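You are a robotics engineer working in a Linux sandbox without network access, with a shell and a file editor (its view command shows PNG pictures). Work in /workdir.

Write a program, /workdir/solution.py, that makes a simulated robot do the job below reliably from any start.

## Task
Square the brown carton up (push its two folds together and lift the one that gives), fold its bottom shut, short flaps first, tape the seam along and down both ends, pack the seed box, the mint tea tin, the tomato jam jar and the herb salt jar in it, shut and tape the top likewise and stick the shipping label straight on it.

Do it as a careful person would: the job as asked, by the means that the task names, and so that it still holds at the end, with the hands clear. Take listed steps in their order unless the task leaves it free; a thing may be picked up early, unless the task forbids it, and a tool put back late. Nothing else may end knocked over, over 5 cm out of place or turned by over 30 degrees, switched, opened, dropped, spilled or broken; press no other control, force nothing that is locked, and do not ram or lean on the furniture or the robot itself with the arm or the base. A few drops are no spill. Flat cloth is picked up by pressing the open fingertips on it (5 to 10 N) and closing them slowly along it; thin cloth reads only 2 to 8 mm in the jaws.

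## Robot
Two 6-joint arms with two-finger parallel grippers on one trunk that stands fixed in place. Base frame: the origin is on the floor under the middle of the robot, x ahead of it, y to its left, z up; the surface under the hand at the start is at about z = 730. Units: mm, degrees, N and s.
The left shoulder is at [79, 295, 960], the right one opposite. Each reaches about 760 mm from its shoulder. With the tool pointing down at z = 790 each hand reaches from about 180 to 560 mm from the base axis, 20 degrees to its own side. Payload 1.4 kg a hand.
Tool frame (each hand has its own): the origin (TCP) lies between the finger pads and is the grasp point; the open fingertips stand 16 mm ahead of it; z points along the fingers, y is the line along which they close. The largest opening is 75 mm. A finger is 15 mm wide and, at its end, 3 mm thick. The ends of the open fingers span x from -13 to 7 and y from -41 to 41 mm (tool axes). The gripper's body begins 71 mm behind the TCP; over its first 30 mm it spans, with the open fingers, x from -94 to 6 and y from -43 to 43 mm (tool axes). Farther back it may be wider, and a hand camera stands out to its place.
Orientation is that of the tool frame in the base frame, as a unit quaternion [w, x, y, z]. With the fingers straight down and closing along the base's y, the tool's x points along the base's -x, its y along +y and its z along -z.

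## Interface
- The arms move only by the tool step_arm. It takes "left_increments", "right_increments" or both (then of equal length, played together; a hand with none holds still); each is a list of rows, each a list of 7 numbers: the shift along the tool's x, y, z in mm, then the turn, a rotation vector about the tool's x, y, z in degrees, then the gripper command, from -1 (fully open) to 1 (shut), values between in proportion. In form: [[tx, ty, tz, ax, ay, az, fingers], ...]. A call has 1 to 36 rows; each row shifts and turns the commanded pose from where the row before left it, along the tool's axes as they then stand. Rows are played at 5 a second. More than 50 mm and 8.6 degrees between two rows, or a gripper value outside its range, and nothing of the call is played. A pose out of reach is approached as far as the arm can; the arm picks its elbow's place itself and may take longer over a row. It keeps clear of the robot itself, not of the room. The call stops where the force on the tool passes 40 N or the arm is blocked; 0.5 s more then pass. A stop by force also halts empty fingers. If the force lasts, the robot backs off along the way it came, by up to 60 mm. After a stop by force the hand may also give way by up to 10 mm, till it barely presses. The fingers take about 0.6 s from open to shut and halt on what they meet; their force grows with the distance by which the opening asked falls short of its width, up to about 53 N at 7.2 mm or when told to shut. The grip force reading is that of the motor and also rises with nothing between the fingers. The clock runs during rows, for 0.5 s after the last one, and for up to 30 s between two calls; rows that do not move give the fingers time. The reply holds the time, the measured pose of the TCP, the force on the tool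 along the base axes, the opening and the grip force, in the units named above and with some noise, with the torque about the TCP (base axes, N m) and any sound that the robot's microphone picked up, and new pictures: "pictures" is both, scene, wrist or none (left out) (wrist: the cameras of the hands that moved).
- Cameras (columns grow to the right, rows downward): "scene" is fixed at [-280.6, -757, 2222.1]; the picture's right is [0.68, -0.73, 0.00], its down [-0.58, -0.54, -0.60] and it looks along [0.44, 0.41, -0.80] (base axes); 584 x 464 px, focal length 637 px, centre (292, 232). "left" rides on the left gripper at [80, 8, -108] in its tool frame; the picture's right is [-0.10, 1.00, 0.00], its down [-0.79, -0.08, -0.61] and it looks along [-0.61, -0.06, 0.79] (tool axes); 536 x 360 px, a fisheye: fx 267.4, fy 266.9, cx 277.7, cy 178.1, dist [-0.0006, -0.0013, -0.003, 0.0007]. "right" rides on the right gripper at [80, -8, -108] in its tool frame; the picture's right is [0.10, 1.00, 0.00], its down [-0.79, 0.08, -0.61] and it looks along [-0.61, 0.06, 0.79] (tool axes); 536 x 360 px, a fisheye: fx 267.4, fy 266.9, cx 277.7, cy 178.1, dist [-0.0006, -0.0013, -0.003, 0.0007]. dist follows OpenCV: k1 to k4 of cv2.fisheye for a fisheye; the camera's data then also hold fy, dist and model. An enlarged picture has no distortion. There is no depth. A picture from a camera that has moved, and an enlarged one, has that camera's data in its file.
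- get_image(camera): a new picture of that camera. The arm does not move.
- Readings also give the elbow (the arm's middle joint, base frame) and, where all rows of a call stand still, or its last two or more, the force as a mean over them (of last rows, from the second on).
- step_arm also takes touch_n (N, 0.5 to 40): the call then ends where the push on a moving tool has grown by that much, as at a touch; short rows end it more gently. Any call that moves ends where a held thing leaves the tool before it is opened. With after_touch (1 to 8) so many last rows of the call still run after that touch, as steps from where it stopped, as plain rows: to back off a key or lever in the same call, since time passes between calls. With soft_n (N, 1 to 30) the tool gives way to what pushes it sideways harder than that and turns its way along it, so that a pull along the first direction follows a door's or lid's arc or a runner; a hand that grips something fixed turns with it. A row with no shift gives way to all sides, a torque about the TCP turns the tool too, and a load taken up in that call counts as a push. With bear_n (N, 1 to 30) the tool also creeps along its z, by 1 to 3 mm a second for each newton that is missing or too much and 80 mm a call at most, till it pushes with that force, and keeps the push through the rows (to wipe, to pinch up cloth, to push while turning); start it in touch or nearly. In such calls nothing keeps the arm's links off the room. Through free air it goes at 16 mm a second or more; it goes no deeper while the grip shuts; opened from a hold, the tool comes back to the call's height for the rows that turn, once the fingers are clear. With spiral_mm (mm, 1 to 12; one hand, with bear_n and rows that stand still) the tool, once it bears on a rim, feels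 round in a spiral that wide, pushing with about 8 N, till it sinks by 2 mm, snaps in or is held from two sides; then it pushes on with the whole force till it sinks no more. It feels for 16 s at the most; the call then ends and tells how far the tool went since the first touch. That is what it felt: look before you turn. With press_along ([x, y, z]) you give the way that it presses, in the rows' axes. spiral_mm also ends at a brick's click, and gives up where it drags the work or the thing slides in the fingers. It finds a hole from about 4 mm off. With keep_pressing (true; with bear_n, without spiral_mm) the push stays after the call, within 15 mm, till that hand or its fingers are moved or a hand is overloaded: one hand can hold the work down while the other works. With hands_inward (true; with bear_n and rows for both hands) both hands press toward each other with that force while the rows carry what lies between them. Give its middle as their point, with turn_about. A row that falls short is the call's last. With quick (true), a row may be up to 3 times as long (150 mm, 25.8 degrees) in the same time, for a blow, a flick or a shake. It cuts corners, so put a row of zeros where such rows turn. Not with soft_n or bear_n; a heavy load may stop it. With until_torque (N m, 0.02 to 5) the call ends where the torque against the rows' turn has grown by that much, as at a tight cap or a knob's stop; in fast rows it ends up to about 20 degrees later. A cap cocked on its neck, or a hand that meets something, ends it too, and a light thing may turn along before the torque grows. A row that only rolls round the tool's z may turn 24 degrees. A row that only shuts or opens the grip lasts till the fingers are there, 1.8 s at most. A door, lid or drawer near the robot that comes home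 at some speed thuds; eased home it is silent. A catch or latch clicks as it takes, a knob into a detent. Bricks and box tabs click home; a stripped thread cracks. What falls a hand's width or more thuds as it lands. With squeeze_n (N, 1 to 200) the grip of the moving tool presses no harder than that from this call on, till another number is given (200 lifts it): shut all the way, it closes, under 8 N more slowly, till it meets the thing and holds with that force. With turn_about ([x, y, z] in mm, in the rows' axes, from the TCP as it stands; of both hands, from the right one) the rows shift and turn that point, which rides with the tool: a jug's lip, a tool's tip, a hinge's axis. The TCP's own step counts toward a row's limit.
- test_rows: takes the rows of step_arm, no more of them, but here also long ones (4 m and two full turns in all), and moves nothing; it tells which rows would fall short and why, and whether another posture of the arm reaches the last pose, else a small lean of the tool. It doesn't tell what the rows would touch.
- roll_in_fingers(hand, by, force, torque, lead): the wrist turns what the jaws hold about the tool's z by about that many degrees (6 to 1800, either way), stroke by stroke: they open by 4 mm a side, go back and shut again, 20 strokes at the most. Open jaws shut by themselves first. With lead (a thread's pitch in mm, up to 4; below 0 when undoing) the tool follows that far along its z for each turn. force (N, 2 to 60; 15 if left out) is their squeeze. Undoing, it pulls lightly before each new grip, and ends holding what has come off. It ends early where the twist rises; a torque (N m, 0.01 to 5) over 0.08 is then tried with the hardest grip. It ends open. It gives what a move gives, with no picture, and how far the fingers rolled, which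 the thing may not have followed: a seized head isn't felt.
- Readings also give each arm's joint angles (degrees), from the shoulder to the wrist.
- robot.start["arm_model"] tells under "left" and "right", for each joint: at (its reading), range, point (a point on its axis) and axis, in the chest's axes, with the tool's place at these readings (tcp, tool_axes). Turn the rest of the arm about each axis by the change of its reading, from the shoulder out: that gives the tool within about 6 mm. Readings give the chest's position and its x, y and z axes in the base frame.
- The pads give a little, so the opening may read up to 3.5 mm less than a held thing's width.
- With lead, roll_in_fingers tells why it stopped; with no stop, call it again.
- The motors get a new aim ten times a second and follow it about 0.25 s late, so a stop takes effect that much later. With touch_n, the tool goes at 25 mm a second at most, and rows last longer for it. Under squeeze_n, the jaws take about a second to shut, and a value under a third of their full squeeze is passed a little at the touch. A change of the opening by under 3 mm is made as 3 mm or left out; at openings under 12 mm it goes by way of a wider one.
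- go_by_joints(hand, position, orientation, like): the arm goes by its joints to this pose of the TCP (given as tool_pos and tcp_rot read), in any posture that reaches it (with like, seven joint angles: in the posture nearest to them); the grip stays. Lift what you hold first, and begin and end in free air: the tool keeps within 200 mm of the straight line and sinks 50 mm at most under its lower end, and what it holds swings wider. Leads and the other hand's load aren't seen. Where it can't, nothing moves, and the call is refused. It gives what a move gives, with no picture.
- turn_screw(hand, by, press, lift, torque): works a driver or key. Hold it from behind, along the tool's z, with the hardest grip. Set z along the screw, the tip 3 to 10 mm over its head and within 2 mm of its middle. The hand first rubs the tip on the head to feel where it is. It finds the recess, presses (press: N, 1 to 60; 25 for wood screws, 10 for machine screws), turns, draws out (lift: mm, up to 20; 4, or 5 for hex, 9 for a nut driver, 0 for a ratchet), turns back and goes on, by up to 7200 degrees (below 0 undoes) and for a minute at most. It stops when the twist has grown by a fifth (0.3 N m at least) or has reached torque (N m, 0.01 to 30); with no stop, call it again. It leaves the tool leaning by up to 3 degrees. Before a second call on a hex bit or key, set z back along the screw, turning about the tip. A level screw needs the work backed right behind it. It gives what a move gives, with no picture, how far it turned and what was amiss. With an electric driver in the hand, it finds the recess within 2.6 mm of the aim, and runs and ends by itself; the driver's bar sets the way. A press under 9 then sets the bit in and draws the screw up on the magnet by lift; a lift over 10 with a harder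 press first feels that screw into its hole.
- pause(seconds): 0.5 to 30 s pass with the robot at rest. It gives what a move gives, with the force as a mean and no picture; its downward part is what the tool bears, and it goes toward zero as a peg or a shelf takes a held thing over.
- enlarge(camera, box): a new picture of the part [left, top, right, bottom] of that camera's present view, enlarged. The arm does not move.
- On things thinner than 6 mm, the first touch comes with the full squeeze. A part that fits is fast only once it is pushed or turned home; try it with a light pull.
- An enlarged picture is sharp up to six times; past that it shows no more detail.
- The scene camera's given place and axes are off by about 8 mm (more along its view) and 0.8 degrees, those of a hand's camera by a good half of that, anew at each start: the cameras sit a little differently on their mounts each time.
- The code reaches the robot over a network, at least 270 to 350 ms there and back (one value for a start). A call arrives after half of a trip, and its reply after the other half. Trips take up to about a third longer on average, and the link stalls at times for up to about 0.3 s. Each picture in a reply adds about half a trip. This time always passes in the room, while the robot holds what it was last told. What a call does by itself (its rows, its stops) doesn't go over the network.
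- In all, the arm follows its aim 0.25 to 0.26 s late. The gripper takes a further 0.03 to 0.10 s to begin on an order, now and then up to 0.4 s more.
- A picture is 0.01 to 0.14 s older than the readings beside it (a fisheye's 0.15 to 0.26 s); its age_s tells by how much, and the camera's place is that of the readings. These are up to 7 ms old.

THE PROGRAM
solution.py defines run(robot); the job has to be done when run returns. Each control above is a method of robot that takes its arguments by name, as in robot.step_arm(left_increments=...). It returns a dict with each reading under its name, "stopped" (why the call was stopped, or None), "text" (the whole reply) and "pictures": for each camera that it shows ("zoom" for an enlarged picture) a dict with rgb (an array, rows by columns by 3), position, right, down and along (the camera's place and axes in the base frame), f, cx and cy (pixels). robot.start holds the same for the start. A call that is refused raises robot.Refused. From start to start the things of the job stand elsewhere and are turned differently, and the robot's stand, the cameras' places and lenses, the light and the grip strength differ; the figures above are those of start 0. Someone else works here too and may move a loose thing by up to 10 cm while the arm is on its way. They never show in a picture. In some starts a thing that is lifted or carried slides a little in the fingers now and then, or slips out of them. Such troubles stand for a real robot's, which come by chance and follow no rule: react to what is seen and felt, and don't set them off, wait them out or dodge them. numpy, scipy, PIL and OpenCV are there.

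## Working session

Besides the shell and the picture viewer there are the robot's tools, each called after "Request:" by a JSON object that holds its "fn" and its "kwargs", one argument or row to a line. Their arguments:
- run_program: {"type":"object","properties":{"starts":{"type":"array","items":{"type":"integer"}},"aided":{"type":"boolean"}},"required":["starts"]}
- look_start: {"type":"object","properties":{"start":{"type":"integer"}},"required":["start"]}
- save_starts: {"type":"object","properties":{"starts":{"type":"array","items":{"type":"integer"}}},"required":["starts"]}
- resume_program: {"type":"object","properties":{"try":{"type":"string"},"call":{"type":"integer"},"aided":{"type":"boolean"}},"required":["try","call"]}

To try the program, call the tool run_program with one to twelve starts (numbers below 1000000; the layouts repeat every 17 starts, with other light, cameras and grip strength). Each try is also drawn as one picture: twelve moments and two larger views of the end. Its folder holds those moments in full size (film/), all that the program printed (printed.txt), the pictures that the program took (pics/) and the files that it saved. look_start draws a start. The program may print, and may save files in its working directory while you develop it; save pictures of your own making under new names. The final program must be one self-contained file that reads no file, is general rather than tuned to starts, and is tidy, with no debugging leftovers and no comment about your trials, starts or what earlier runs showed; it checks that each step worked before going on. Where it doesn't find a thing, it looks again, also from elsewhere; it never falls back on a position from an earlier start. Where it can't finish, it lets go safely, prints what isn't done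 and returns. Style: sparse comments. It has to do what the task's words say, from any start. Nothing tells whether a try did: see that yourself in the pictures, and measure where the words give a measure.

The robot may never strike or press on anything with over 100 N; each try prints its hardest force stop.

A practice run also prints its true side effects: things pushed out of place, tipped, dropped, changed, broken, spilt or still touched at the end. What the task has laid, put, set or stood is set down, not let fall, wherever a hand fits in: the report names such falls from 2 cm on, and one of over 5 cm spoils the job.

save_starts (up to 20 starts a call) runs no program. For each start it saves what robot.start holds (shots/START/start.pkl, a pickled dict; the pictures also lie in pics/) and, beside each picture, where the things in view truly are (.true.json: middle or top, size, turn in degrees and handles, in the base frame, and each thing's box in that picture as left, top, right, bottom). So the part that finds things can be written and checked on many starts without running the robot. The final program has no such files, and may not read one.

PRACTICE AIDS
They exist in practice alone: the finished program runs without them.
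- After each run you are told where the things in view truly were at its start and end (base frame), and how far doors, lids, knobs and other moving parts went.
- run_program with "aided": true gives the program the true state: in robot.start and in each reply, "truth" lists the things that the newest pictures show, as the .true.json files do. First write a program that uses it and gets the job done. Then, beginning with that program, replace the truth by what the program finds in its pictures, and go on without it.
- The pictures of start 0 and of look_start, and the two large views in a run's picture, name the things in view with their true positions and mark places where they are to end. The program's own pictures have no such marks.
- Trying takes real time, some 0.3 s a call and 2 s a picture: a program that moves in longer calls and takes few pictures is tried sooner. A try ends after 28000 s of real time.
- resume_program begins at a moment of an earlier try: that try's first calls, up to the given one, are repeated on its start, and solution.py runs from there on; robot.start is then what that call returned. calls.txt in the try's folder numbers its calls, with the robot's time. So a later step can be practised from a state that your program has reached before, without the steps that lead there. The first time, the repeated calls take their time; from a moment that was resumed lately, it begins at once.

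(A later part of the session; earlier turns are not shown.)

```bash
cd /workdir; cat src/h_items.py
```

```text
# ---------------------------------------------------------------- the items

UNDER = block((0, 1500), (-1000, 1000), (600, TABLE - 9))
FLOOR = TABLE + 2 * CARD
TILTS = (0, 10, -10, 22, -18, 35, -26, 45, 53)

# Where the items go in the carton, and by how much they may lean outwards as they are set down on an edge.
SLOTS = {SEED: ((46,), (0,), (20, 24)), TIN: ((-6, 2, -14), (69,), (0, 8, 14)), JAM: ((-6, 2, -14), (-70,), (0, 8, 14)), SALT: ((-14,), (0, 6, -6), (0, 6))}
BESIDE = (-20, 195, 0)  # where both hands reach an item, in the carton's frame
Transfer = namedtuple('Transfer', 'ease hand tilt z pick put level', defaults=[None] * 6)


def size_of(parts):
    return np.ptp(corners_of(parts), axis=0)


def bearing_of(hand, place):
    return np.degrees(np.arctan2(place[1] - 300 * SIDE[hand], place[0] - 60))


def grip_azimuths(parts, yaw):
    """The directions in which the hand may lean with its jaws across the thing's narrow side."""
    length, width, _ = size_of(parts)
    if len(parts[0].outline) > 4 and abs(parts[0].T[2, 2]) > 0.9:
        return list(range(0, 360, 15))
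    return [yaw + turn for turn in (0, 180) * int(width < length + 3) + (90, 270) * int(length < width + 3)]


def grips(hand, spot, z, tilt, lifts, level=TABLE):
    """Poses over the spot (x, y, azimuth, lean); high up the tool leans outwards, as the wrist must."""
    bearing, lean = bearing_of(hand, spot), sum(spot[3:])
    side = np.sign(sin(bearing - spot[2]))
    T = frame(*spot[:3], level) @ pose(-25 * side * Y, rot(X, side * lean)) @ pose((0, 25 * side, z), pointing(0, tilt))
    return [pose(T[:3, 3] + up * Z, rot(rot(Z, bearing) @ Y, min(lean - max(up - 90, 0) / 7, 0)) @ T[:3, :3]) for up in lifts]


def lifts_over(level):
    return (0, 20, 45, 75) + (110, 150, 190) * (level > TABLE)


def reaching(hand, C, x, y, azimuth, lean, *grip):
    return grips(hand, (*planar(C @ frame(x, y, azimuth)), lean), *grip)


PACKING = Task([
    Reach('right', lambda C, _: [T for k in ((-6, 69, -90, 8, 56, -18), (-6, -70, 90, 8, 54, -18), (46, 0, 90, 20, 27, 0)) for T in reaching('right', C, *k, (0, 75, 190), FLOOR)], (0,), 60),
    *(Reach(h, lambda C, azimuth, h=h: reaching(h, C, *BESIDE[:2], azimuth, 0, 45, 0, (0, 75)), (0, 45, -45), 75) for h in SIDE), *CARRYING.values(),
], (0, -8, 8), ys=(-119, 255))


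class Handling(Planning):
    def free_spots(self, name):
        """Places on bare table with room for an item and for the fingers around it."""
        return self.vacant(self.ground, name, 62)

    def picks(self, name, hand, place, plan, floor=-np.inf):
        shape = self.known[name].parts
        azimuths = sorted(grip_azimuths(shape, place[2]), key=lambda a: abs(wrap(a - bearing_of(hand, place))))
        reach = Reach(hand, lambda _, spot: grips(hand, spot, plan.z, plan.tilt, (0, 35, 75)),
                      [(*place[:2], a) for a in azimuths], min(size_of(shape)[:2].min() + 20, 75))
        return self.ease(reach, None, self.obstacles(name) + [UNDER], floor)

    def puts(self, name, hand, spots, level):
        """For each way to hold the item, the best of the spots to set it down on."""
        size, plans = size_of(self.known[name].parts), []
        for k, (z, tilt) in enumerate(itertools.product(np.maximum(size[2] - (14, 8), (22, 27)), TILTS)):
            reach = Reach(hand, lambda _, spot: grips(hand, spot, z, tilt, lifts_over(level), level), spots, size[:2].min() + 7)
            easy, put = self.ease(reach, None, self.obstacles(name) + [UNDER], max([p.ease - 3 for p in plans], default=-np.inf) if level > TABLE else 0)
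            if put is not None:
                plans.append(Transfer(min(easy, 5.5 - 2.5 * (tilt > 40)) - 0.04 * k, hand, tilt, z, None, put, level))
        return sorted(plans, key=lambda plan: -plan.ease)

    def with_pick(self, name, plans):
        best = Transfer(-np.inf)
        for plan in plans:
            if plan.ease > best.ease:
                easy, pick = self.picks(name, plan.hand, self.known[name].place, plan, best.ease)
                best = best if pick is None else plan._replace(ease=min(easy, plan.ease), pick=pick)
        return best

    def find_again(self, name, views, hand):
        """Find a thing at its known place, near it, or else anywhere."""
        old = self.known[name]
        seen = examine(old.parts, old.place, views)
        if seen.score < 0.42:
            views = views + self.look(hand, around(old.place, 120, 40) + 30 * Z, 2, (260, 380))
            seen = max(examine(old.parts, old.place, views), self.search(name, views, around(old.place, 150), True), key=lambda s: s.score)
        return self.note(name, seen) if seen.score > 0.4 else self.seek(name, views, True)

    def transfer(self, name, plan):
        """Carry an item as planned; False if it is not where the plan took it to be."""
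        hand, arm, old = plan.hand, self.arms[plan.hand], self.known[name]
        size, width = size_of(old.parts), size_of(old.parts)[:2].min()
        self.park(OTHER[hand])
        self.travel(hand, grips(hand, plan.pick, plan.z, plan.tilt, [75])[0], min(width + 20, 75), hold=2)
        self.find_again(name, [self.view(hand)], hand)
        seen = self.known[name]
        azimuth = min(grip_azimuths(seen.parts, seen.place[2]), key=lambda a: abs(wrap(a - plan.pick[2])))
        if seen.parts is not old.parts or distance((*seen.place[:2], wrap(azimuth - plan.pick[2])), (*plan.pick[:2], 0)) > 20:
            return False
        pick = grips(hand, (*seen.place[:2], azimuth), plan.z, plan.tilt, (0, 20, 45, 75))
        put = grips(hand, plan.put, plan.z, plan.tilt, lifts_over(plan.level), plan.level)
        if gap(arm.now(), pick[-1])[0] > 30:
            self.travel(hand, pick[-1])
        self.known[name] = seen._replace(score=0)
        self.move(**{hand: pick[2::-1]}, mm=14, hold=2)
        self.jaws(hand, 0, hold=4, squeeze_n=35)
        arm.carried = np.array([(*apply(inv(pick[0]), corners_of(self.things.pop(name)).mean(0)), size.max() / 2 + 5)])
        try:
            self.check_grip(hand, width)
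            self.move(**{hand: pick[-1]}, mm=15)
            self.set_down(hand, put, width)
        except Slipped:
            self.known[name] = seen._replace(place=vec(*self.tip(hand)[:2], 0), score=0)
            self.let_loose(hand, width, put[-1])
            raise
        except Trouble:
            self.move(**{hand: [T for T in put if T[2, 3] > self.tip(hand, 0 * Z)[2]] or arm.now()}, mm=15)
            self.set_down(hand, pick, width)
            self.let_loose(hand, width, *pick[1:])
            raise
        self.known[name] = seen._replace(place=vec(*plan.put[:2], seen.place[2] + plan.put[2] - azimuth))
        self.things[name] = placed(seen.parts, frame(*self.known[name].place, plan.level))
        self.let_loose(hand, width, *put[1:])
        return True

    def set_down(self, hand, poses, width):
        self.travel(hand, poses[-1], hold=1, speed=0.8)
        self.check_grip(hand, width)
        self.move(**{hand: poses[:0:-1]}, mm=12, hold=1)
        self.move(**{hand: poses[0]}, mm=6, hold=2)
        if self.tip(hand, 0 * Z)[2] > poses[0][2, 3] + 12:
            raise Trouble('the hand does not get down')

    def let_loose(self, hand, width, *way_up):
        self.jaws(hand, min(width + 9, 75))
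        self.arms[hand].release()
        if len(way_up) > 1:
            self.move(**{hand: list(way_up)}, mm=18)
        else:
            self.rise(hand, by=np.clip(way_up[0][2, 3] - self.tip(hand, 0 * Z)[2], 0, 150))

    def check_grip(self, hand, width):
        if abs(self.width(hand) + 1 - width) > 6:
            raise Slipped(f'the jaws read {self.width(hand)} mm')

    def draw_near(self, name):
        """Drag an item that is too far off to be gripped, with a fingertip on its top."""
        seen, parts, ways = self.known[name], self.obstacles(name), []
        size = size_of(seen.parts)
        top, spare = vec(*seen.place[:2], TABLE + size[2]), np.clip(size[:2].min() / 2 - 0.6 * size[2] - 3, 0, 10)

        def stroke(toward, turn, tilt, roll, short):
            R, back = pointing(toward, tilt, roll), rot(Z, toward + turn) @ -X
            return [touch(pose(), top + short * rot(Z, toward) @ -X + way * back + up * Z, R, TIP, drag * back - force * Z)
                    for way, up, force, drag in ((0, 55, 0, 0), (0, 0, 0, 0), (0, 0, 6, 0), (80, 0, 6, 3), (80, 0, 0, 0), (80, 55, 0, 0))]

        for hand, turn in itertools.product(SIDE, (0, 20, -20, 40, -40)):
            toward = bearing_of(hand, top)
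            options = list(itertools.product([toward], [turn], (45, 55, 65), (90, -90), (0, spare)))
            easy, option = self.ease(Reach(hand, lambda _, o: stroke(*o), options), None, parts)
            lane = np.array([(*apply(frame(*top[:2], toward + turn), (-way, 0, 15)), 38) for way in (40, 80)])
            if top[0] - 80 * cos(toward + turn) > self.edge + 45:
                ways.append((min(easy, clearance(lane, parts) / 2) - abs(turn) / 40, hand, option))
        easy, hand, option = max(ways, default=[-np.inf] * 3)
        if easy < -6:
            return False
        aims = stroke(*option)
        self.park(OTHER[hand])
        self.travel(hand, aims[0], 0)
        self.move(**{hand: aims[1:3]}, mm=8, hold=2)
        self.move(**{hand: aims[3:]}, mm=7)
        self.note(name, seen._replace(place=vec(*apply(aims[3].T, TIP)[:2], seen.place[2])))
        self.jaws(hand, 75, hold=0)
        self.find_again(name, self.look(hand, around(self.known[name].place, 60, 30) + 20 * Z), hand)
        return True

    def bring(self, name, choose):
        """Make the transfers that choose(number of rounds so far) plans, until it plans none or the item is packed."""
        for rounds in range(10):
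            if self.known[name].score == 0:
                self.recover(name)
            plan = None if name in self.packed else choose(rounds)
            if plan is None:
                return
            try:
                if plan.ease < -1 and self.draw_near(name):
                    continue
                if plan.ease < -8:
                    break
                if self.transfer(name, plan) and plan.level > TABLE:
                    self.packed.add(name)
            except Trouble as trouble:
                print(f'{name}: {trouble}')
        raise Trouble(f'the {name} could not be moved')

    def recover(self, name):
        """Find an item that fell."""
        place = self.known[name].place
        if self.top != ON_BOTTOM or np.linalg.norm(place[:2] - self.box[:2]) > 170 or not self.find_inside(name):
            self.seek(name, self.look('left' if place[1] > 0 else 'right', around(place, 120, 40) + 20 * Z, 2), True)

    def find_inside(self, name):
        spots = apply(frame(*self.box[:3], FLOOR), grid(range(-63, 64, 9), range(-99, 100, 9), [30]))
        others = [cylinder(44, (FLOOR, FLOOR + 70), None, self.known[n].place[:2]) for n in self.packed]
        spots = spots[np.min([np.ones(len(spots))] + [part.distance(spots) for part in others], 0) > 0]
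        colours = ' '.join(part.colour for part in ITEMS[name]).replace('gold', 'yellow')
        self.park('left')
        self.jaws('right', 75, hold=0)
        views = self.look('right', spots, 3, (280, 380), 0.05)
        hits = spots[np.any([in_sight(v, spots, self.things['carton'] + others) & (v.shows(colours, spots)[0] > 0.6) for v in views], 0)]
        if len(hits) < 10:
            return False
        self.note(name, Seen([cylinder(36, (0, 66), None)], vec(*np.median(hits, 0)[:2], 0), 1))
        self.packed.add(name)
        return True

    def clear_room(self):
        taken = self.work_room()

        def choose(_):
            here, gap_at = self.known[name].place, lambda s: min(spacing(np.array([(*s[:2], TABLE + 30, 0)]), taken), 58)
            better = [s for s in self.free_spots(name) if gap_at(s) > gap_at(here) + 8]
            if clearance(taken, self.things[name]) > 10 or not better:
                return None
            best = sorted(better, key=lambda s: np.linalg.norm(s[:2] - here[:2]) - 20 * gap_at(s))
            spots = [(*s[:2], bearing_of('left', s) + turn) for s in best[:40:2] for turn in (0, 50, -50)]
            return self.with_pick(name, self.puts(name, 'left', spots, TABLE))

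        for name in sorted(ITEMS, key=lambda n: -self.known[n].place[1]):
            with suppress(Trouble):
                self.bring(name, choose)

    def hand_over(self, name, packing):
        """The left hand's transfer to a spot from which the right hand can pack the item."""
        offset, beside, rated = grip_azimuths(self.known[name].parts, 0)[0], apply(frame(*self.box[:3]), BESIDE), []
        for s in sorted(self.free_spots(name), key=lambda s: np.linalg.norm(s - beside))[:150]:
            for azimuth in bearing_of('left', s) + vec(0, 45, -45):
                if sum(easy > 5 for easy, _ in rated) < 24:
                    rated.append((self.picks(name, 'right', (*s[:2], azimuth - offset), packing, 0)[0], (*s[:2], azimuth)))
        least = min(5, max(rated, default=[0])[0] - 1.5)
        return self.with_pick(name, self.puts(name, 'left', [spot for easy, spot in rated if easy > least][:24], TABLE))

    def slots(self, name):
        """Places in the carton for an item: its own ones or, if another item lies there, those with most room."""
        C, (xs, ys, leans) = frame(*self.box[:3]), SLOTS[name]
        others = [part for n in self.packed for part in self.things[n]]
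        room = lambda s: clearance(np.array([(*s[:2], FLOOR + 15, 27)]), others)
        spots = [s for s in apply(C, grid(xs, ys)) if room(s) > 0] or sorted(apply(C, grid((-14, 8, 30), range(-70, 71, 14))), key=room)[-4:]
        return [(*s[:2], self.box[2] + side + turn, lean) for lean in leans for turn in (0, 8, -8) for side in (90, -90) for s in spots]

    def pack(self):
        def plan(rounds):
            plans = self.puts(name, 'right', self.slots(name), FLOOR)
            direct = self.with_pick(name, plans)
            if direct.ease > min(plans[0].ease - 0.7, ENOUGH) - 0.6 * rounds:
                return direct
            passing = self.hand_over(name, plans[0])
            return passing if passing.ease > min(direct.ease, 1) else direct

        def choose(rounds):
            before, chosen = self.box, plan(rounds)
            if chosen.level == FLOOR and distance(self.locate_standing(before), before) > 3:
                return plan(rounds)
            return chosen

        for name in SLOTS:
            self.bring(name, choose)
```

```bash
cd /workdir; cat src/d_shapes.py src/g_plan.py; sed -n 100,217p src/e_look.py
```

```text
# ---------------------------------------------------------------- the things

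CARD, FLAP = 3.5, 80.0
WIDE, LONG, HIGH = 80.0, 115.0, 50.5  # half of the carton's inner sizes
OPEN, BEGUN, HALF, TENT, SHUT = (0, 0, -3, 0), (0, 58, -3, 58), (0, 87, 50, 87), (47, 87, 50, 87), (90, 90, 90, 90)


def carton(square=90, upper=(0, 0, 0, 0), lower=(0, 0, 0, 0)):
    """The carton about its middle, open along z. Its flaps (front, left, back, right) are folded in by the angles."""
    across, parts = WIDE * vec(sin(square), -cos(square), 0), []
    sides = ((-across, 180), (LONG * Y, square), (across, 0), (-LONG * Y, 180 + square))
    for k, (middle, facing) in enumerate(sides):
        S, half, height = pose(middle, rot(Z, facing)), (LONG, WIDE)[k % 2], HIGH - CARD * (k % 2)
        parts.append(block((0, CARD), (-half, half), (-height, height), 'card', S))
        for s, angle in ((1, upper[k]), (-1, lower[k])):
            parts.append(block((0, CARD), (3 - half, half - 3), (0, s * FLAP), 'card', S @ pose(s * height * Z, rot(Y, -s * angle))))
    return parts


def lying(square, far_flaps=0):
    """The carton on a long wall, about the middle of that wall, open towards the robot."""
    return placed(carton(square, lower=[far_flaps] * 4), pose((0, -WIDE * cos(square), CARD + WIDE * sin(square)), rot(Y, -90)))


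# How the carton stands, named by the height of its upper creases.
LYING, ON_WALL, ON_FLAPS, ON_BOTTOM = 0, 2 * WIDE, 2 * HIGH + FLAP, 2 * HIGH + CARD


def carton_at(stance, v):
    """The carton at (x, y, yaw, square and, if it stands on end, the upper flaps' angles)."""
    if stance in (LYING, ON_WALL):
        return placed(lying(v[3], 90 * (stance == ON_WALL)), frame(*v[:3]))
    return placed(carton(v[3], v[4:], [90 * (stance == ON_BOTTOM)] * 4), frame(*v[:3], TABLE + stance - HIGH))


def at(parts):
    """The shape of parts that stand on the table at (x, y, yaw)."""
    return lambda v: placed(parts, frame(*v[:3]))


def jar(radius, height, colour):
    return [cylinder(radius - 1, (0, height - 12), colour), cylinder(radius, (height - 12, height), 'gold')]


def resting(parts, R):
    """The parts turned by R and set on the table about their middle."""
    corners = corners_of(parts) @ R.T
    low, high = corners.min(0), corners.max(0)
    return placed(parts, pose(-vec(*(low + high)[:2] / 2, low[2]), R))


FLAT = lying(2)
SEED, TIN, JAM, SALT = 'seed box', 'mint tea tin', 'tomato jam jar', 'herb salt jar'
ITEMS = {
    SEED: [block((-24, 24), (-37.5, 37.5), (0, 30), 'yellow')],
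    SALT: jar(23, 58, 'green'),
    JAM: jar(26, 62, 'red'),
    TIN: [block((-26, 26), (-26, 26), (0, 52), 'blue'), block((-27, 27), (-27, 27), (52, 64), 'blue')],
}
FALLEN = {SEED: [rot(Y, 90), rot(X, 90)], TIN: [rot(X, 90)], SALT: [rot(X, 90), rot(X, 180)], JAM: [rot(X, 90), rot(X, 180)]}

# The tape gun on its side, x from the handle to the roller.
GUN = [block((-153, -34), (-28, -6), (11, 45), 'red'), cylinder(53, (5, 53), 'tape', (35, 9)), cylinder(12, (4, 54), 'dark', (141.5, -49))]
GUN_BALLS = np.vstack([beads((-140, -17, 28), (-30, -17, 28), 18), beads((75, -35, 29), (135, -42, 29), 24),
                       [(35 + 28 * cos(a), 9 + 28 * sin(a), 29, 27) for a in range(0, 360, 45)]])
ROLLER = vec(141.5, -49, 29)
FALLEN['gun'] = [rot(X, 180), rot(X, -90) @ rot(Z, -21), rot(X, 90) @ rot(Z, 6.4)]

# The label on its feeder, x pointing away from the edge that stands free.
LABEL = [block((-57, 57), (-38, 38), (74.7, 75), 'white')]
FEEDER = [block((-26, 83), (-58, 58), (0, 74), 'dark')]


def beyond(edge):
    """The instruction card that leans at the back of the table, and the room behind the table."""
    return [block((0, 200), (-470, 60), (0, 310), T=pose((edge + 420, 0, TABLE), rot(Y, 28))), block((edge + 560, 1500), (-1000, 1000), (TABLE, 1500))]


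# ---------------------------------------------------------------- where to work

AMPLE, ENOUGH = 8.0, 3.0  # degrees from the joints' limits, or half the mm from other things


def footprint(task, place):
    spots = grid(np.linspace(*task.xs, 9), np.linspace(*task.ys, 13), [15])
    return np.c_[apply(frame(*place), spots), np.zeros(len(spots))]


def distance(a, b):
    return np.linalg.norm((np.subtract(a[:3], b[:3])) * (1, 1, 2))


class Planning(Looking):
    top = LYING

    def filled_by(self, reach, C, option):
        arm = self.arms[reach.hand]
        return np.vstack([arm.balls(arm.joints_for(aim)[0], reach.opening, reach.carried) for aim in reach.aims(C, option)])

    def ease(self, reach, C, parts=(), floor=-np.inf):
        """How well a hand reaches its aims, with the best of the options, and that option."""
        arm, best = self.arms[reach.hand], (floor, None)
        other = self.filled_by(reach.beside, C, 0) if reach.beside else None
        for option in reach.options:
            least = AMPLE
            for aim in reach.aims(C, option):
                q, margin = arm.joints_for(aim)
                least = min(least, margin)
                if least > best[0]:
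                    balls = arm.balls(q, reach.opening, reach.carried)
                    least = min(least, clearance(balls, [*parts, *BODY]) / 2, spacing(balls, other) / 2 if reach.beside else least)
                if least <= best[0]:
                    break
            best = max(best, (least, option), key=lambda b: b[0])
            if least == AMPLE:
                break
        return best if best[1] is not None else (-np.inf, None)

    def option(self, reach, C):
        return self.ease(reach, C, self.obstacles('carton'))[1]

    def suited(self, task, top, place, parts, floor=-np.inf):
        ground = footprint(task, place)
        least = min(AMPLE, clearance(ground, parts) / 2, ENOUGH + (ground[:, 0].min() + task.overhang - self.edge) / 2,
                    clearance(task.free, [block(task.xs, task.ys, (0, top), T=frame(*place))]) / 2 - 3)
        for reach in task.reaches:
            if least > floor:
                least = min(least, self.ease(reach, frame(*place, TABLE + top), parts, floor)[0])
        return least

    def place_for(self, task, top, here, parts, enough=ENOUGH):
        """The present place if it suits the task enough, else the nearest that suits it well."""
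        if self.suited(task, top, here[:3], parts, enough - 1) >= enough:
            return vec(*here[:3])
        best = -np.inf, None
        for place in sorted(grid(range(305, 541, 15), range(-270, 1, 15), task.yaws), key=lambda p: distance(p, here)):
            cost = distance(place, here) / 45
            if AMPLE - cost > best[0]:
                best = max(best, (self.suited(task, top, place, parts, best[0] + cost) - cost, place), key=lambda b: b[0])
        return best[1]

    def sweep(self, task, top, place, parts):
        """Spheres that fill what the carton and the arms take up in a task."""
        C = frame(*place, TABLE + top)
        return np.vstack([footprint(task, place)] + [self.filled_by(r, C, self.ease(r, C, parts)[1]) for r in task.reaches])

    def fixtures(self, task):
        return self.obstacles('carton', *ITEMS, *['gun'] * (task is TAPING))

    def work_room(self):
        """Plan where the carton is to be in each step, as if the items were not there."""
        here, self.plan, balls = self.known['carton'].place, {}, []
        for task, top in ((SQUARING, LYING), (STANDING_UP, ON_FLAPS), (TAPING, ON_FLAPS), (TURNING_OVER, ON_FLAPS), (OPENING_OUT, ON_BOTTOM), (PACKING, ON_BOTTOM), (FOLDING, ON_BOTTOM), (TAPING, ON_BOTTOM)):
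            place = self.place_for(task, top, here, self.fixtures(task), ENOUGH if task is SQUARING else np.inf)
            balls += [self.sweep(task, top, place, self.fixtures(task)), footprint(task, (here + place) / 2)]
            self.plan[id(task), top] = place
            here = planar(frame(*place) @ SQUARED) if task is SQUARING else place
        balls = np.vstack(balls)
        return balls[balls[:, 2] - balls[:, 3] < TABLE + 110]

    def locate(self, *states, hands=()):
        """Find the carton again; the states (stance, values) are those in which it may be, the likeliest first."""
        self.things['carton'] = carton_at(*states[0])
        points, empty = corners_of(self.things['carton']), [h for h in ('right', 'left') if not len(self.arms[h].carried)]
        self.park(*empty[::-1], clear_of=points)
        views, spare, starts = self.glance(points), empty * 2, states
        for hand in hands:
            views += self.look(hand, points, 1, (300, 420))
        while True:
            fits = [(stance, fit(partial(carton_at, stance), v, views, (20, 20, 8, 1 + v[3] / 18, 6, 3, 6, 3)[:len(v)])) for stance, v in starts]
            stance, found = max(fits, key=lambda f: f[1].quality * f[1].points)
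            if found.quality > 0.68 and (found.doubt[:3] < (2, 2, 1.5)).all() or not spare:
                break
            views += self.look(spare.pop(0), points, 1, (320, 450))
            starts = [(stance, found.values)] + [(s, np.r_[place, v[3:]]) for s, v in states for place in likely_places(
                placed(carton_at(s, np.r_[0, 0, 0, v[3:]]), pose(-TABLE * Z)), views, around(v, 120, 15), v[2] + np.arange(-32, 33, 8), 2)]
        if found.quality < 0.45:
            raise Trouble('the carton is not as it should be')
        self.top, self.box, self.things['carton'] = stance, found.values, carton_at(stance, found.values)
        return self.box

    def locate_standing(self, place, *stages, hands=()):
        guesses = [np.r_[place[:3], 90, flaps] for flaps in stages] or [np.r_[place[:3], self.box[3:]]]
        return self.locate(*((self.top, g) for g in guesses), hands=hands)

    def locate_moved(self, goal):
        return self.locate(*((self.top, np.r_[self.box[:3] + t * (goal - self.box[:3]), self.box[3:]]) for t in (1, 0.5, 0)))

    def locate_lying(self, place, *squares, hands=()):
        return self.locate(*((LYING, np.r_[place[:3], s]) for s in squares), hands=hands)

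    def crease_frame(self):
        return frame(*self.box[:3], TABLE + self.top)


        found = []
        for _ in range(1500):
            turn, tilt, roll, u, v, away = self.dice.uniform((-75, -15, -115, -0.5, -0.5, distance[0]), (75, 65, 115, 0.5, 0.1, distance[1]))
            T = pose(R=pointing(bearing + turn, tilt, roll))
            ray = (T @ arm.mount)[:3, :3] @ unit((u, v, 1))
            T = shifted(T, middle - ray * away - (T @ arm.mount)[:3, 3])
            q, margin = arm.joints_for(T)
            if ray[2] < -0.5 and margin > 6 and self.room(hand, q, parts, other) > 35:
                blank.T = T @ arm.mount
                found.append((q, in_sight(blank, points, parts)))
                if len(found) == 120:
                    break
        return found

    def look(self, hand, points, count=1, distance=(240, 380), variety=0.15):
        """Pictures of the points from several sides."""
        arm, options = self.arms[hand], self.viewpoints(hand, points, distance)
        here, chosen, wanted = arm.solve(arm.cmd)[0], [], np.ones(len(points))

        def worth(option):
            q, sees = option
            new = min([np.linalg.norm(q - c) for c in chosen], default=0)
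            return (sees * wanted).sum() / wanted.sum() + variety * new / 100 - 0.1 * np.linalg.norm(q - here) / 100 * (not chosen)

        for _ in range(min(count, len(options))):
            q, sees = max(options, key=worth)
            options = [o for o in options if o[0] is not q]
            chosen.append(q)
            wanted *= np.where(sees, 0.6, 1)
        views = []
        while chosen:
            here = chosen.pop(int(np.argmin([abs(q - here).max() for q in chosen])))
            self.travel(hand, arm.true(here), hold=2)
            views.append(self.view(hand))
        return views

    def note(self, name, seen):
        self.known[name], self.things[name] = seen, at(seen.parts)(seen.place)
        return frame(*seen.place)

    def vacant(self, spots, name, room=10):
        """Those of the spots that lie on the table and are not taken by another thing."""
        free = spots[:, 0] > self.edge
        for part in self.obstacles(name, 'beyond'):
            free &= part.distance(spots + 8 * Z) > room
        return spots[free]

    def search(self, name, views, spots, fallen=False):
        spots = self.vacant(spots, name)
        if name == 'label':
            return find_label(views, spots)
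        upright = GUN if name == 'gun' else ITEMS[name]
        shapes = [(upright, {'gun': range(0, 360, 15), SEED: range(0, 180, 20), TIN: range(0, 90, 22)}.get(name, [0]))]
        shapes += [(resting(upright, R), range(0, 360, 18)) for R in FALLEN[name] if fallen]
        found = [examine(parts, place, views) for parts, yaws in shapes for place in likely_places(parts, views, spots, yaws, 4)]
        return max(found, key=lambda seen: seen.score, default=NOTHING)

    def whole_table(self):
        return grid(np.arange(self.edge + 15, self.edge + 480, 14), np.arange(-760, 480, 14))

    def seek(self, name, views=(), fallen=False):
        """Find a thing anywhere on the table, with more pictures if need be."""
        views, strips = list(views), [('left', 330), ('left', 60), ('right', -200), ('right', -520)]
        expected = self.known[name].place[1] if name in self.known else -520 if name == 'gun' else 200
        strips = sorted(strips, key=lambda s: abs(s[1] - expected))
        best = self.search(name, views, self.whole_table(), fallen) if views else NOTHING
        for hand, y in strips:
            if best.score > 0.42:
                break
            self.park(OTHER[hand])
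            views += self.look(hand, grid(self.edge + np.arange(40, 440, 60), y + np.arange(-150, 151, 60)), 2, (280, 420))
            best = self.search(name, views, self.whole_table(), fallen)
        if best.score < 0.3:
            raise Trouble(f'the {name} is nowhere to be seen')
        return self.note(name, best)

    def survey(self):
        """Find the flat carton, calibrate the arms and the scene camera on it and find what stands around it."""
        first = [self.view(c, p) for c, p in self.robot.start['pictures'].items()]
        spots = grid(range(200, 620, 15), range(-360, 100, 15))
        for _ in range(3):
            guess = likely_places(FLAT, first, spots, range(-48, 49, 8))[0]
            self.things = {'all': [block((130, 1200), (-900, 900), (TABLE, 825)), block((guess[0] + 230, 1200), (-900, 200), (TABLE, 1100))]}
            rim = apply(frame(*guess), [p for p in grid(np.linspace(-130, 130, 5), np.linspace(-275, 115, 7), [15]) if max(abs(p[0]) / 130, abs(p[1] + 80) / 195) == 1])
            views = []
            for hand, ys, count in (('right', -np.arange(300, 560, 50), 1), ('left', np.arange(130, 500, 50), 2)):
                self.park(OTHER[hand], clear_of=rim)
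                views += self.look(hand, rim, 6, (250, 400), 0.5)
                views += self.look(hand, grid(guess[0] + np.arange(-150, 220, 50), guess[1] + ys), count, (280, 420))
            self.park('left', clear_of=rim)
            first = [self.view('scene')]
            flat = calibrate([self.left, self.right], views, at(FLAT), likely_places(FLAT, views, spots, range(-48, 49, 8))[0])
            if flat.quality > 0.55:
                return self.take_stock(flat.values, views, first[0])
        raise Trouble('the flat carton is nowhere to be seen')

    def take_stock(self, place, views, scene):
        self.things = {}
        C = self.note('carton', Seen(FLAT, place, 1))
        xs = np.arange(100, 450, 5)
        strip = grid(xs, range(-500, 300, 20))
        bare = np.where(np.min([p.distance(strip) for p in self.things['carton']], 0) > 25, share(views, 'plain', strip), np.nan)
        bare = np.ma.masked_invalid(bare.reshape(len(xs), -1)).mean(1).filled(0.45)
        self.edge = max(xs[np.cumsum(0.45 - bare).argmax()] + 3, 130)
        self.things['beyond'] = beyond(self.edge)
        spots = grid(self.edge + np.arange(48, 340, 16), np.arange(-100, 400, 16))
        ring = 48 * np.array([(cos(a), sin(a), 0) for a in range(0, 360, 45)])
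        self.ground = spots[(np.nan_to_num(share(views, 'plain', spots[:, None] + ring)).min(1) > 0.45) | (spots[:, 1] < 220)]
        for name in ('gun', 'label', *ITEMS):
            self.seek(name, views)
        parts = [p for name in ('carton', 'gun', *ITEMS) for p in self.things[name]]
        moved = lambda v: C @ pose(v[:3], spin(v[3:])) @ inv(C)
        error = fit(lambda v: placed(parts, moved(v)), np.zeros(6), [scene], (15, 15, 12, 0.8, 0.8, 2), (45, 20, 10, 5), 6)
        self.correction = inv(moved(error.values))
        self.scene.T = self.correction @ self.scene.T
        return error
```

```bash
cd /workdir; sed -n 1,100p src/e_look.py; cat src/k_job.py; grep -n "GUN_GRIP\|def roller_at" -A3 src/f_poses.py | head -40; grep -n "def attempt" -A14 src/i_carton.py; cat dev/t_drop.py; cat /tmp/p3.py
```

```text
# ---------------------------------------------------------------- looking

# A thing's shape as it rests, its place (x, y, yaw) and how sure that is.
Seen = namedtuple('Seen', 'parts place score')
NOTHING = Seen(None, None, 0)


def around(place, radius, step=12):
    offsets = np.arange(-radius, radius + 1, step)
    return grid(place[0] + offsets, place[1] + offsets)


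def facing(views, parts):
    return [v for v in views if v.sees(corners_of(parts)).any()]


def in_sight(view, points, parts):
    sees = view.sees(points) > 0.9
    for part in parts:
        sees &= (part.distance(points) < 0) | ~part.blocks(view.T[:3, 3], points)
    return sees


def examine(parts, place, views, slack=(20, 20, 25)):
    """Fit a loose thing near the place."""
    views = facing(views, at(parts)(place))
    if not views:
        return NOTHING
    found = fit(at(parts), place, views, slack, (18, 8, 4), 6)
    colours = filled(parts, views, vec(*found.values[:2], TABLE)[None], found.values[2])[0]
    return Seen(parts, found.values, np.sqrt(found.quality * colours) * min(found.points / 25, 1))


def find_label(views, spots):
    best = NOTHING
    top = [block((-20, 55), (-36, 36), (74, 75), 'white')] + [block(*sides, (74, 75), 'dark') for sides in (((-20, 80), (42, 54)), ((-20, 80), (-54, -42)), ((62, 80), (-50, 50)))]
    for place in likely_places(top, views, spots, range(-90, 91, 15), 5, 15):
        found = fit(at(LABEL), place, facing(views, at(LABEL)(place)) or views, (15, 15, 12), (18, 8, 3), 6, 'dark')
        best = max(best, Seen(LABEL + FEEDER, found.values, found.quality * min(found.points / 40, 1)), key=lambda s: s.score)
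    return best


class Looking(Motion):
    def __init__(self, robot):
        super().__init__(robot)
        self.dice, self.known, self.blank = np.random.default_rng(0), {}, {}
        self.correction, self.edge = pose(), 130
        pictures = robot.start['pictures']
        for h, arm in self.arms.items():
            arm.mount = arm.camera = inv(arm.read) @ View(pictures[h]).T
            self.blank[h] = View(pictures[h], arm, arm.balls_now())
        self.scene = View(pictures['scene'])

    def view(self, camera, picture=None):
        picture = picture or self.robot.get_image(camera=camera)['pictures'][camera]
        return View(picture, self.arms.get(camera), np.vstack([arm.balls_now() for arm in self.arms.values()]), self.correction if camera == 'scene' else pose())

    def overview(self, points):
        """The scene camera's view of the points, enlarged."""
        size = vec(*self.scene.rgb.shape[1::-1])
        pixels = self.scene.project(points).clip(0, size)
        half = size * np.clip((np.ptp(pixels, axis=0) / size).max() / 2 + 0.05, 0.12, 0.5)
        middle = ((pixels.min(0) + pixels.max(0)) / 2).clip(half, size - half)
        if half[0] > 0.42 * size[0]:
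            return self.view('scene')
        return self.view('scene', self.robot.enlarge(camera='scene', box=np.r_[middle - half, middle + half].astype(int).tolist())['pictures']['zoom'])

    def glance(self, points, hands=SIDE):
        """Pictures of the points from where the cameras are now."""
        views = [self.overview(points)]
        for h in hands:
            blank = self.blank[h]
            blank.T = self.arms[h].now() @ self.arms[h].camera
            if blank.sees(points).mean() > 0.2:
                views.append(self.view(h))
        return views

    def park(self, *hands, clear_of=None):
        """Take the hands back, if possible out of the scene camera's sight of the given points."""
        for h in hands:
            arm = self.arms[h]
            here = arm.solve(arm.cmd)[0]

            def cost(q):
                if clear_of is None:
                    return abs(q[0] + 12) if abs(here - q).max() > 3 else -1
                balls, rays = arm.balls(q), unit(clear_of - self.scene.T[:3, 3])
                miss = np.linalg.norm(np.cross(balls[:, None, :3] - self.scene.T[:3, 3], rays), axis=2) - balls[:, 3:]
                return (miss.min(0) < 15).mean() + abs(q[0] + 12) / 700

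            q = min((vec(turn, -12, 100, 75, 90, 0) for turn in (-12, -35, -60, -85, -110)), key=cost)
            if abs(here - q).max() > 3:
                self.travel(h, arm.true(q), hold=2 * (clear_of is not None))

    def viewpoints(self, hand, points, distance):
        """Free postures from which the hand's camera sees some of the points, and which it sees."""
        arm, blank, middle = self.arms[hand], self.blank[hand], points.mean(0)
        parts, other = self.obstacles(), self.arms[OTHER[hand]].balls_now()
        bearing = np.degrees(np.arctan2(*(middle - arm.base[:3, 3])[1::-1]))
        found = []
# ---------------------------------------------------------------- the label, and the whole job

LABEL_ARC = ((18, 55), (9, 35), (3, 15), (0, 2))


def label_pin(F, up, azimuth, force=0):
    return touch(F, (42, 0, up), pointing(azimuth, 20), vec(7, 0, 16), (0, 0, -force))


class Job(Taping):
    def __init__(self, robot):
        super().__init__(robot)
        self.packed = set()

    def get_ready(self):
        self.survey()
        self.box, self.gun_home = np.r_[self.known['carton'].place, 2], self.known['gun'].place
        self.clear_room()

    def take_label(self, tilt, shy):
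        """Pinch the label's free end, staying short by shy mm, and lift it; True if it has left the feeder."""
        for _ in range(3):
            old = self.known['label']
            self.travel('left', label_pinch(frame(*old.place, TABLE + 75), tilt, -60, 60), 30, hold=2)
            views = [self.view('left')]
            found = fit(at(LABEL), old.place, views, (15, 15, 12), (18, 8, 3), 6, 'dark')
            if found.quality > 0.5 and found.points > 20 and distance(found.values, old.place) < 25:
                break
            self.seek('label', self.look('left', around(old.place, 140, 35) + 75 * Z, 2))
        F = frame(*found.values, TABLE + 75)
        self.move(left=label_pinch(F, tilt, -35, 10), hold=1)
        self.move(left=label_pinch(F, tilt, -shy, 5 + 0.8 * shy), mm=8, hold=2)
        self.jaws('left', 20, 12, 0, squeeze_n=200)
        self.move(left=label_pinch(F, tilt, -shy, 40), mm=5)
        self.move(left=label_pinch(F, tilt, 0, 125), mm=10, hold=1)
        bed = apply(F, grid((10, 25, 40), (-20, 0, 20), [0]))
        return not np.nan_to_num(share(self.glance(bed, ()), 'dark', bed), nan=1).mean() < 0.15

    def lay_label(self, P, tilt):
        azimuth = self.option(Reach('right', lambda _, a: [label_pin(P, 50, a), label_pin(P, 0, a, 8)], (120, 90, 150, 60)), None)
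        self.move(left=label_pinch(P, tilt, 18, 100), hold=3)
        self.move(left=[label_pinch(P, tilt, *k) for k in LABEL_ARC], mm=4, hold=2)
        self.travel('right', label_pin(P, 50, azimuth), 0)
        self.move(right=[label_pin(P, 0, azimuth), label_pin(P, 0, azimuth, 10)], mm=8, hold=1)
        self.move(left=label_pinch(P, tilt, 0, 7), hold=3, openings={'left': [10]})
        self.move(left=label_pinch(P, tilt, -25, 8), mm=4, hold=1)
        self.move(left=label_pinch(P, tilt, -45, 40), mm=8)
        self.move(right=label_pin(P, 70, azimuth), mm=12)
        self.park('right')
        self.move(left=label_press(P, -48, 25), openings={'left': [50]})
        for x in (-48, -20, 10, 45):
            self.move(left=[label_press(P, x, 12), label_press(P, x, 0), label_press(P, x, 0, 8), label_press(P, x, 0), label_press(P, x, 12)], mm=6)
        self.rise('left')

    def stick_label(self):
        F = frame(*self.known['label'].place, TABLE + 75)
        taking = Reach('left', lambda F, tilt: [label_pinch(F, tilt, -35, 5), label_pinch(F, tilt)], opening=30)
        self.settle(LABELLING._replace(free=self.filled_by(taking, F, 63)), leeway=1)
        self.park('right')
        side, tilt = self.option(SEATING, self.crease_frame())
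        shy = 2
        for _ in range(4):
            taken = self.attempt(self.take_label, tilt, shy)
            if taken:
                break
            shy += 4 if taken is None else -3
        else:
            raise Trouble('the label does not come off its feeder')
        P = label_seat(self.crease_frame(), side)
        self.attempt(self.lay_label, P, tilt)
        self.park(*SIDE, clear_of=corners_of(self.things['carton']))
        face = lambda v: placed(LABEL, frame(*v, P[2, 3] - 75))
        views = self.glance(corners_of(face(planar(P)))) + self.look('left', corners_of(face(planar(P))))
        found = fit(face, planar(P), views, (15, 15, 12), (18, 8, 3), 6, 'card tape')
        if found.quality < 0.4 or abs(wrap(found.values[2] - planar(P)[2])) > 10:
            raise Trouble('the label does not lie straight')

    def let_go(self):
        for action in (self.return_gun, partial(self.park, 'left'), partial(self.park, 'right')):
            with suppress(Trouble):
                self.attempt(action)

    def steps(self):
        return [
            ('find the things and make room', self.get_ready),
            ('square the carton up', self.square_up),
            ('stand it bottom up', self.stand_up),
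            ('fold the bottom shut', self.fold_shut),
            ('tape the bottom', self.tape),
            ('turn the carton upright', self.turn_over),
            ('pack the items', self.fill),
            ('fold the top shut', self.fold_shut),
            ('tape the top', self.tape),
            ('put the tape gun back', partial(self.with_gun, self.gun_back_home)),
            ('stick the label on', self.stick_label),
        ]


def run(robot):
    job = Job(robot)
    steps = job.steps()
    try:
        while steps:
            steps[0][1]()
            del steps[0]
    except Exception as trouble:
        print(f'Stopped: {trouble}. Not done: {", ".join(what for what, _ in steps)}.')
    job.let_go()
114:GUN_GRIP = pose((-48, -17, 27), rot(Z, 180) @ DOWN)
115-
116-
117:def roller_at(C, y, z, slope, force=(0, 0), grip=GUN_GRIP):
118-    """The gun in the plane of the seam, its roller's middle at y and z over the top; at slope 90 it points down."""
119-    G = C @ pose((0, y, CARD + z), rot(X, slope - 90) @ axes(-X, -Z)) @ pose(-ROLLER)
120-    return Aim(G @ grip, C[:3, :3] @ (0, *force), apply(inv(grip), ROLLER))
--
157:                                                               (-130, -55, 120, (6, 0)), (-100, 12, 85, (0, -9)))], (0,), 22, balls_at(inv(GUN_GRIP), GUN_BALLS))
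158-PINNING = Reach('left', lambda C, way: [corner_pin(C, 2, way, 14), corner_pin(C, 40, way)], ((-140, 54), (-130, 56), (-137, 60), (-130, 62), (-148, 56)), beside=ROLLING)
159-SEATING = Reach('left', lambda C, o: [label_pinch(label_seat(C, o[0]), o[1], *k) for k in ((18, 90), (0, 2), (-45, 30))] + [label_press(label_seat(C, o[0]), x, 0, 8) for x in (-45, 45)],
160-                list(itertools.product((-1, 1), (63, 68, 58))), 10)
12:    def attempt(self, action, *arguments):
13-        """After a mishap in the action, open the empty hands and draw them back and up."""
14-        try:
15-            return action(*arguments)
16-        except Trouble as trouble:
17-            print(f'Mishap: {trouble}')
18-        if self.width('right') < 10:
19-            self.right.release()
20-        low = [h for h in SIDE if self.tip(h)[2] < TABLE + (self.top or ON_FLAPS) + 110]
21-        self.move(hold=3, openings={h: [max(arm.opening, 24)] for h, arm in self.arms.items() if not len(arm.carried)}, **{h: self.arms[h].now() for h in low})
22-        for h in low:
23-            with suppress(Trouble):
24-                self.move(mm=15, **{h: [self.arms[h].now() @ pose(-20 * Z), shifted(self.arms[h].now() @ pose(-45 * Z), 50 * Z)]})
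25-
26-    def drag_flat(self, goal):
def run(robot):
    def steps(j):
        rng = np.random.default_rng(int(abs(robot.start['right_force'][0] * 1000 + robot.start['left_tool_pos'][0] * 10)))
        def ready():
            j.survey(); c = j.known['carton'].place; j.gun_home = j.known['gun'].place
            j.top, j.box = ON_FLAPS, vec(np.clip(j.edge + 170, 400, 480), min(c[1] - 100, -130), 37, 90, 47, 87, 50, 87)
            j.park('left')
        def drop():
            play, armed = j.play, [rng.uniform(0.15, 1)]
            def dropping(paths, openings=None, **o):
                if armed and len(j.right.carried) and j.grip is GUN_GRIP and traceback.extract_stack()[-2].name == 'travel':
                    f = armed.pop(); P = paths['right']; k = max(int(f * (len(P) - 4)), 1)
                    play({'right': P[:k + 3]}, {'right': [0] * k + [34]}); dbg('DROP at %.2f' % f)
                    j.jaws('right', 0, hold=3)
                    raise Slipped('test drop')
                return play(paths, openings, **o)
            j.play = dropping
            try:
                j.with_gun(j.fetch_gun); j.with_gun(j.return_gun); print('ok', end=' ')
            finally:
                j.play = play
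        return [('ready', ready)] + [('drop', drop)] * 3 + [('home', partial(j.with_gun, j.gun_back_home))]
    develop(robot, steps=steps)
__name__='x'
exec(open('/workdir/dev/pl1.py').read())
I=lambda v:'('+','.join('%.0f'%x for x in v)+')'
for s,box,top in ((4,(410,-150,36),ON_FLAPS),(4,(425,-150,31),ON_BOTTOM),(2,(485,-163,41),ON_FLAPS),(2,(490,-100,41),ON_BOTTOM),(13,(395,-195,31),ON_FLAPS),(10,(410,-165,31),ON_BOTTOM),(6,(485,-163,41),ON_FLAPS)):
    j=setup(s); j.top=top; j.box=np.r_[box,90,TENT]; j.things['carton']=carton_at(top,j.box)
    j.left.read=j.left.cmd=j.left.chain(vec(-12,-12,100,75,90,0))[0]
    j.obst=j.obstacles; 
    place=j.ready_place() if 0 else {4:(436,-543,24),2:(486,-531,40),13:(417,-538,74),10:(394,-650,16),6:(550,-470,48)}[s]
    del j.things['gun']; G=frame(*place); a=j.right; a.opening=22
    a.load,a.carried=[(GUN_WEIGHT*Z,apply(inv(GUN_GRIP),GUN_CENTRE))],balls_at(inv(GUN_GRIP),GUN_BALLS)
    a.cmd=a.read=a.command(shifted(G@GUN_GRIP,50*Z))
    def play(paths,*_,**k):
        P=paths['right']; qs=[a.solve(T) for T in P]
        print(s,len(P),'margin %.0f room %.0f'%(min(m for q,m in qs),min(j.room('right',q,j.obstacles()) for q,m in qs)),*[I(apply(a.true(q)@inv(GUN_GRIP),GUN_CENTRE)-TABLE*Z) for q,m in qs[::len(P)//6]])
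    j.play=play
    j.travel('right',roller_at(j.crease_frame(),-185,-35,115),speed=0.7)
    a.load=[]; j.travel('right',roller_at(j.crease_frame(),-185,-35,115),speed=0.7)
```

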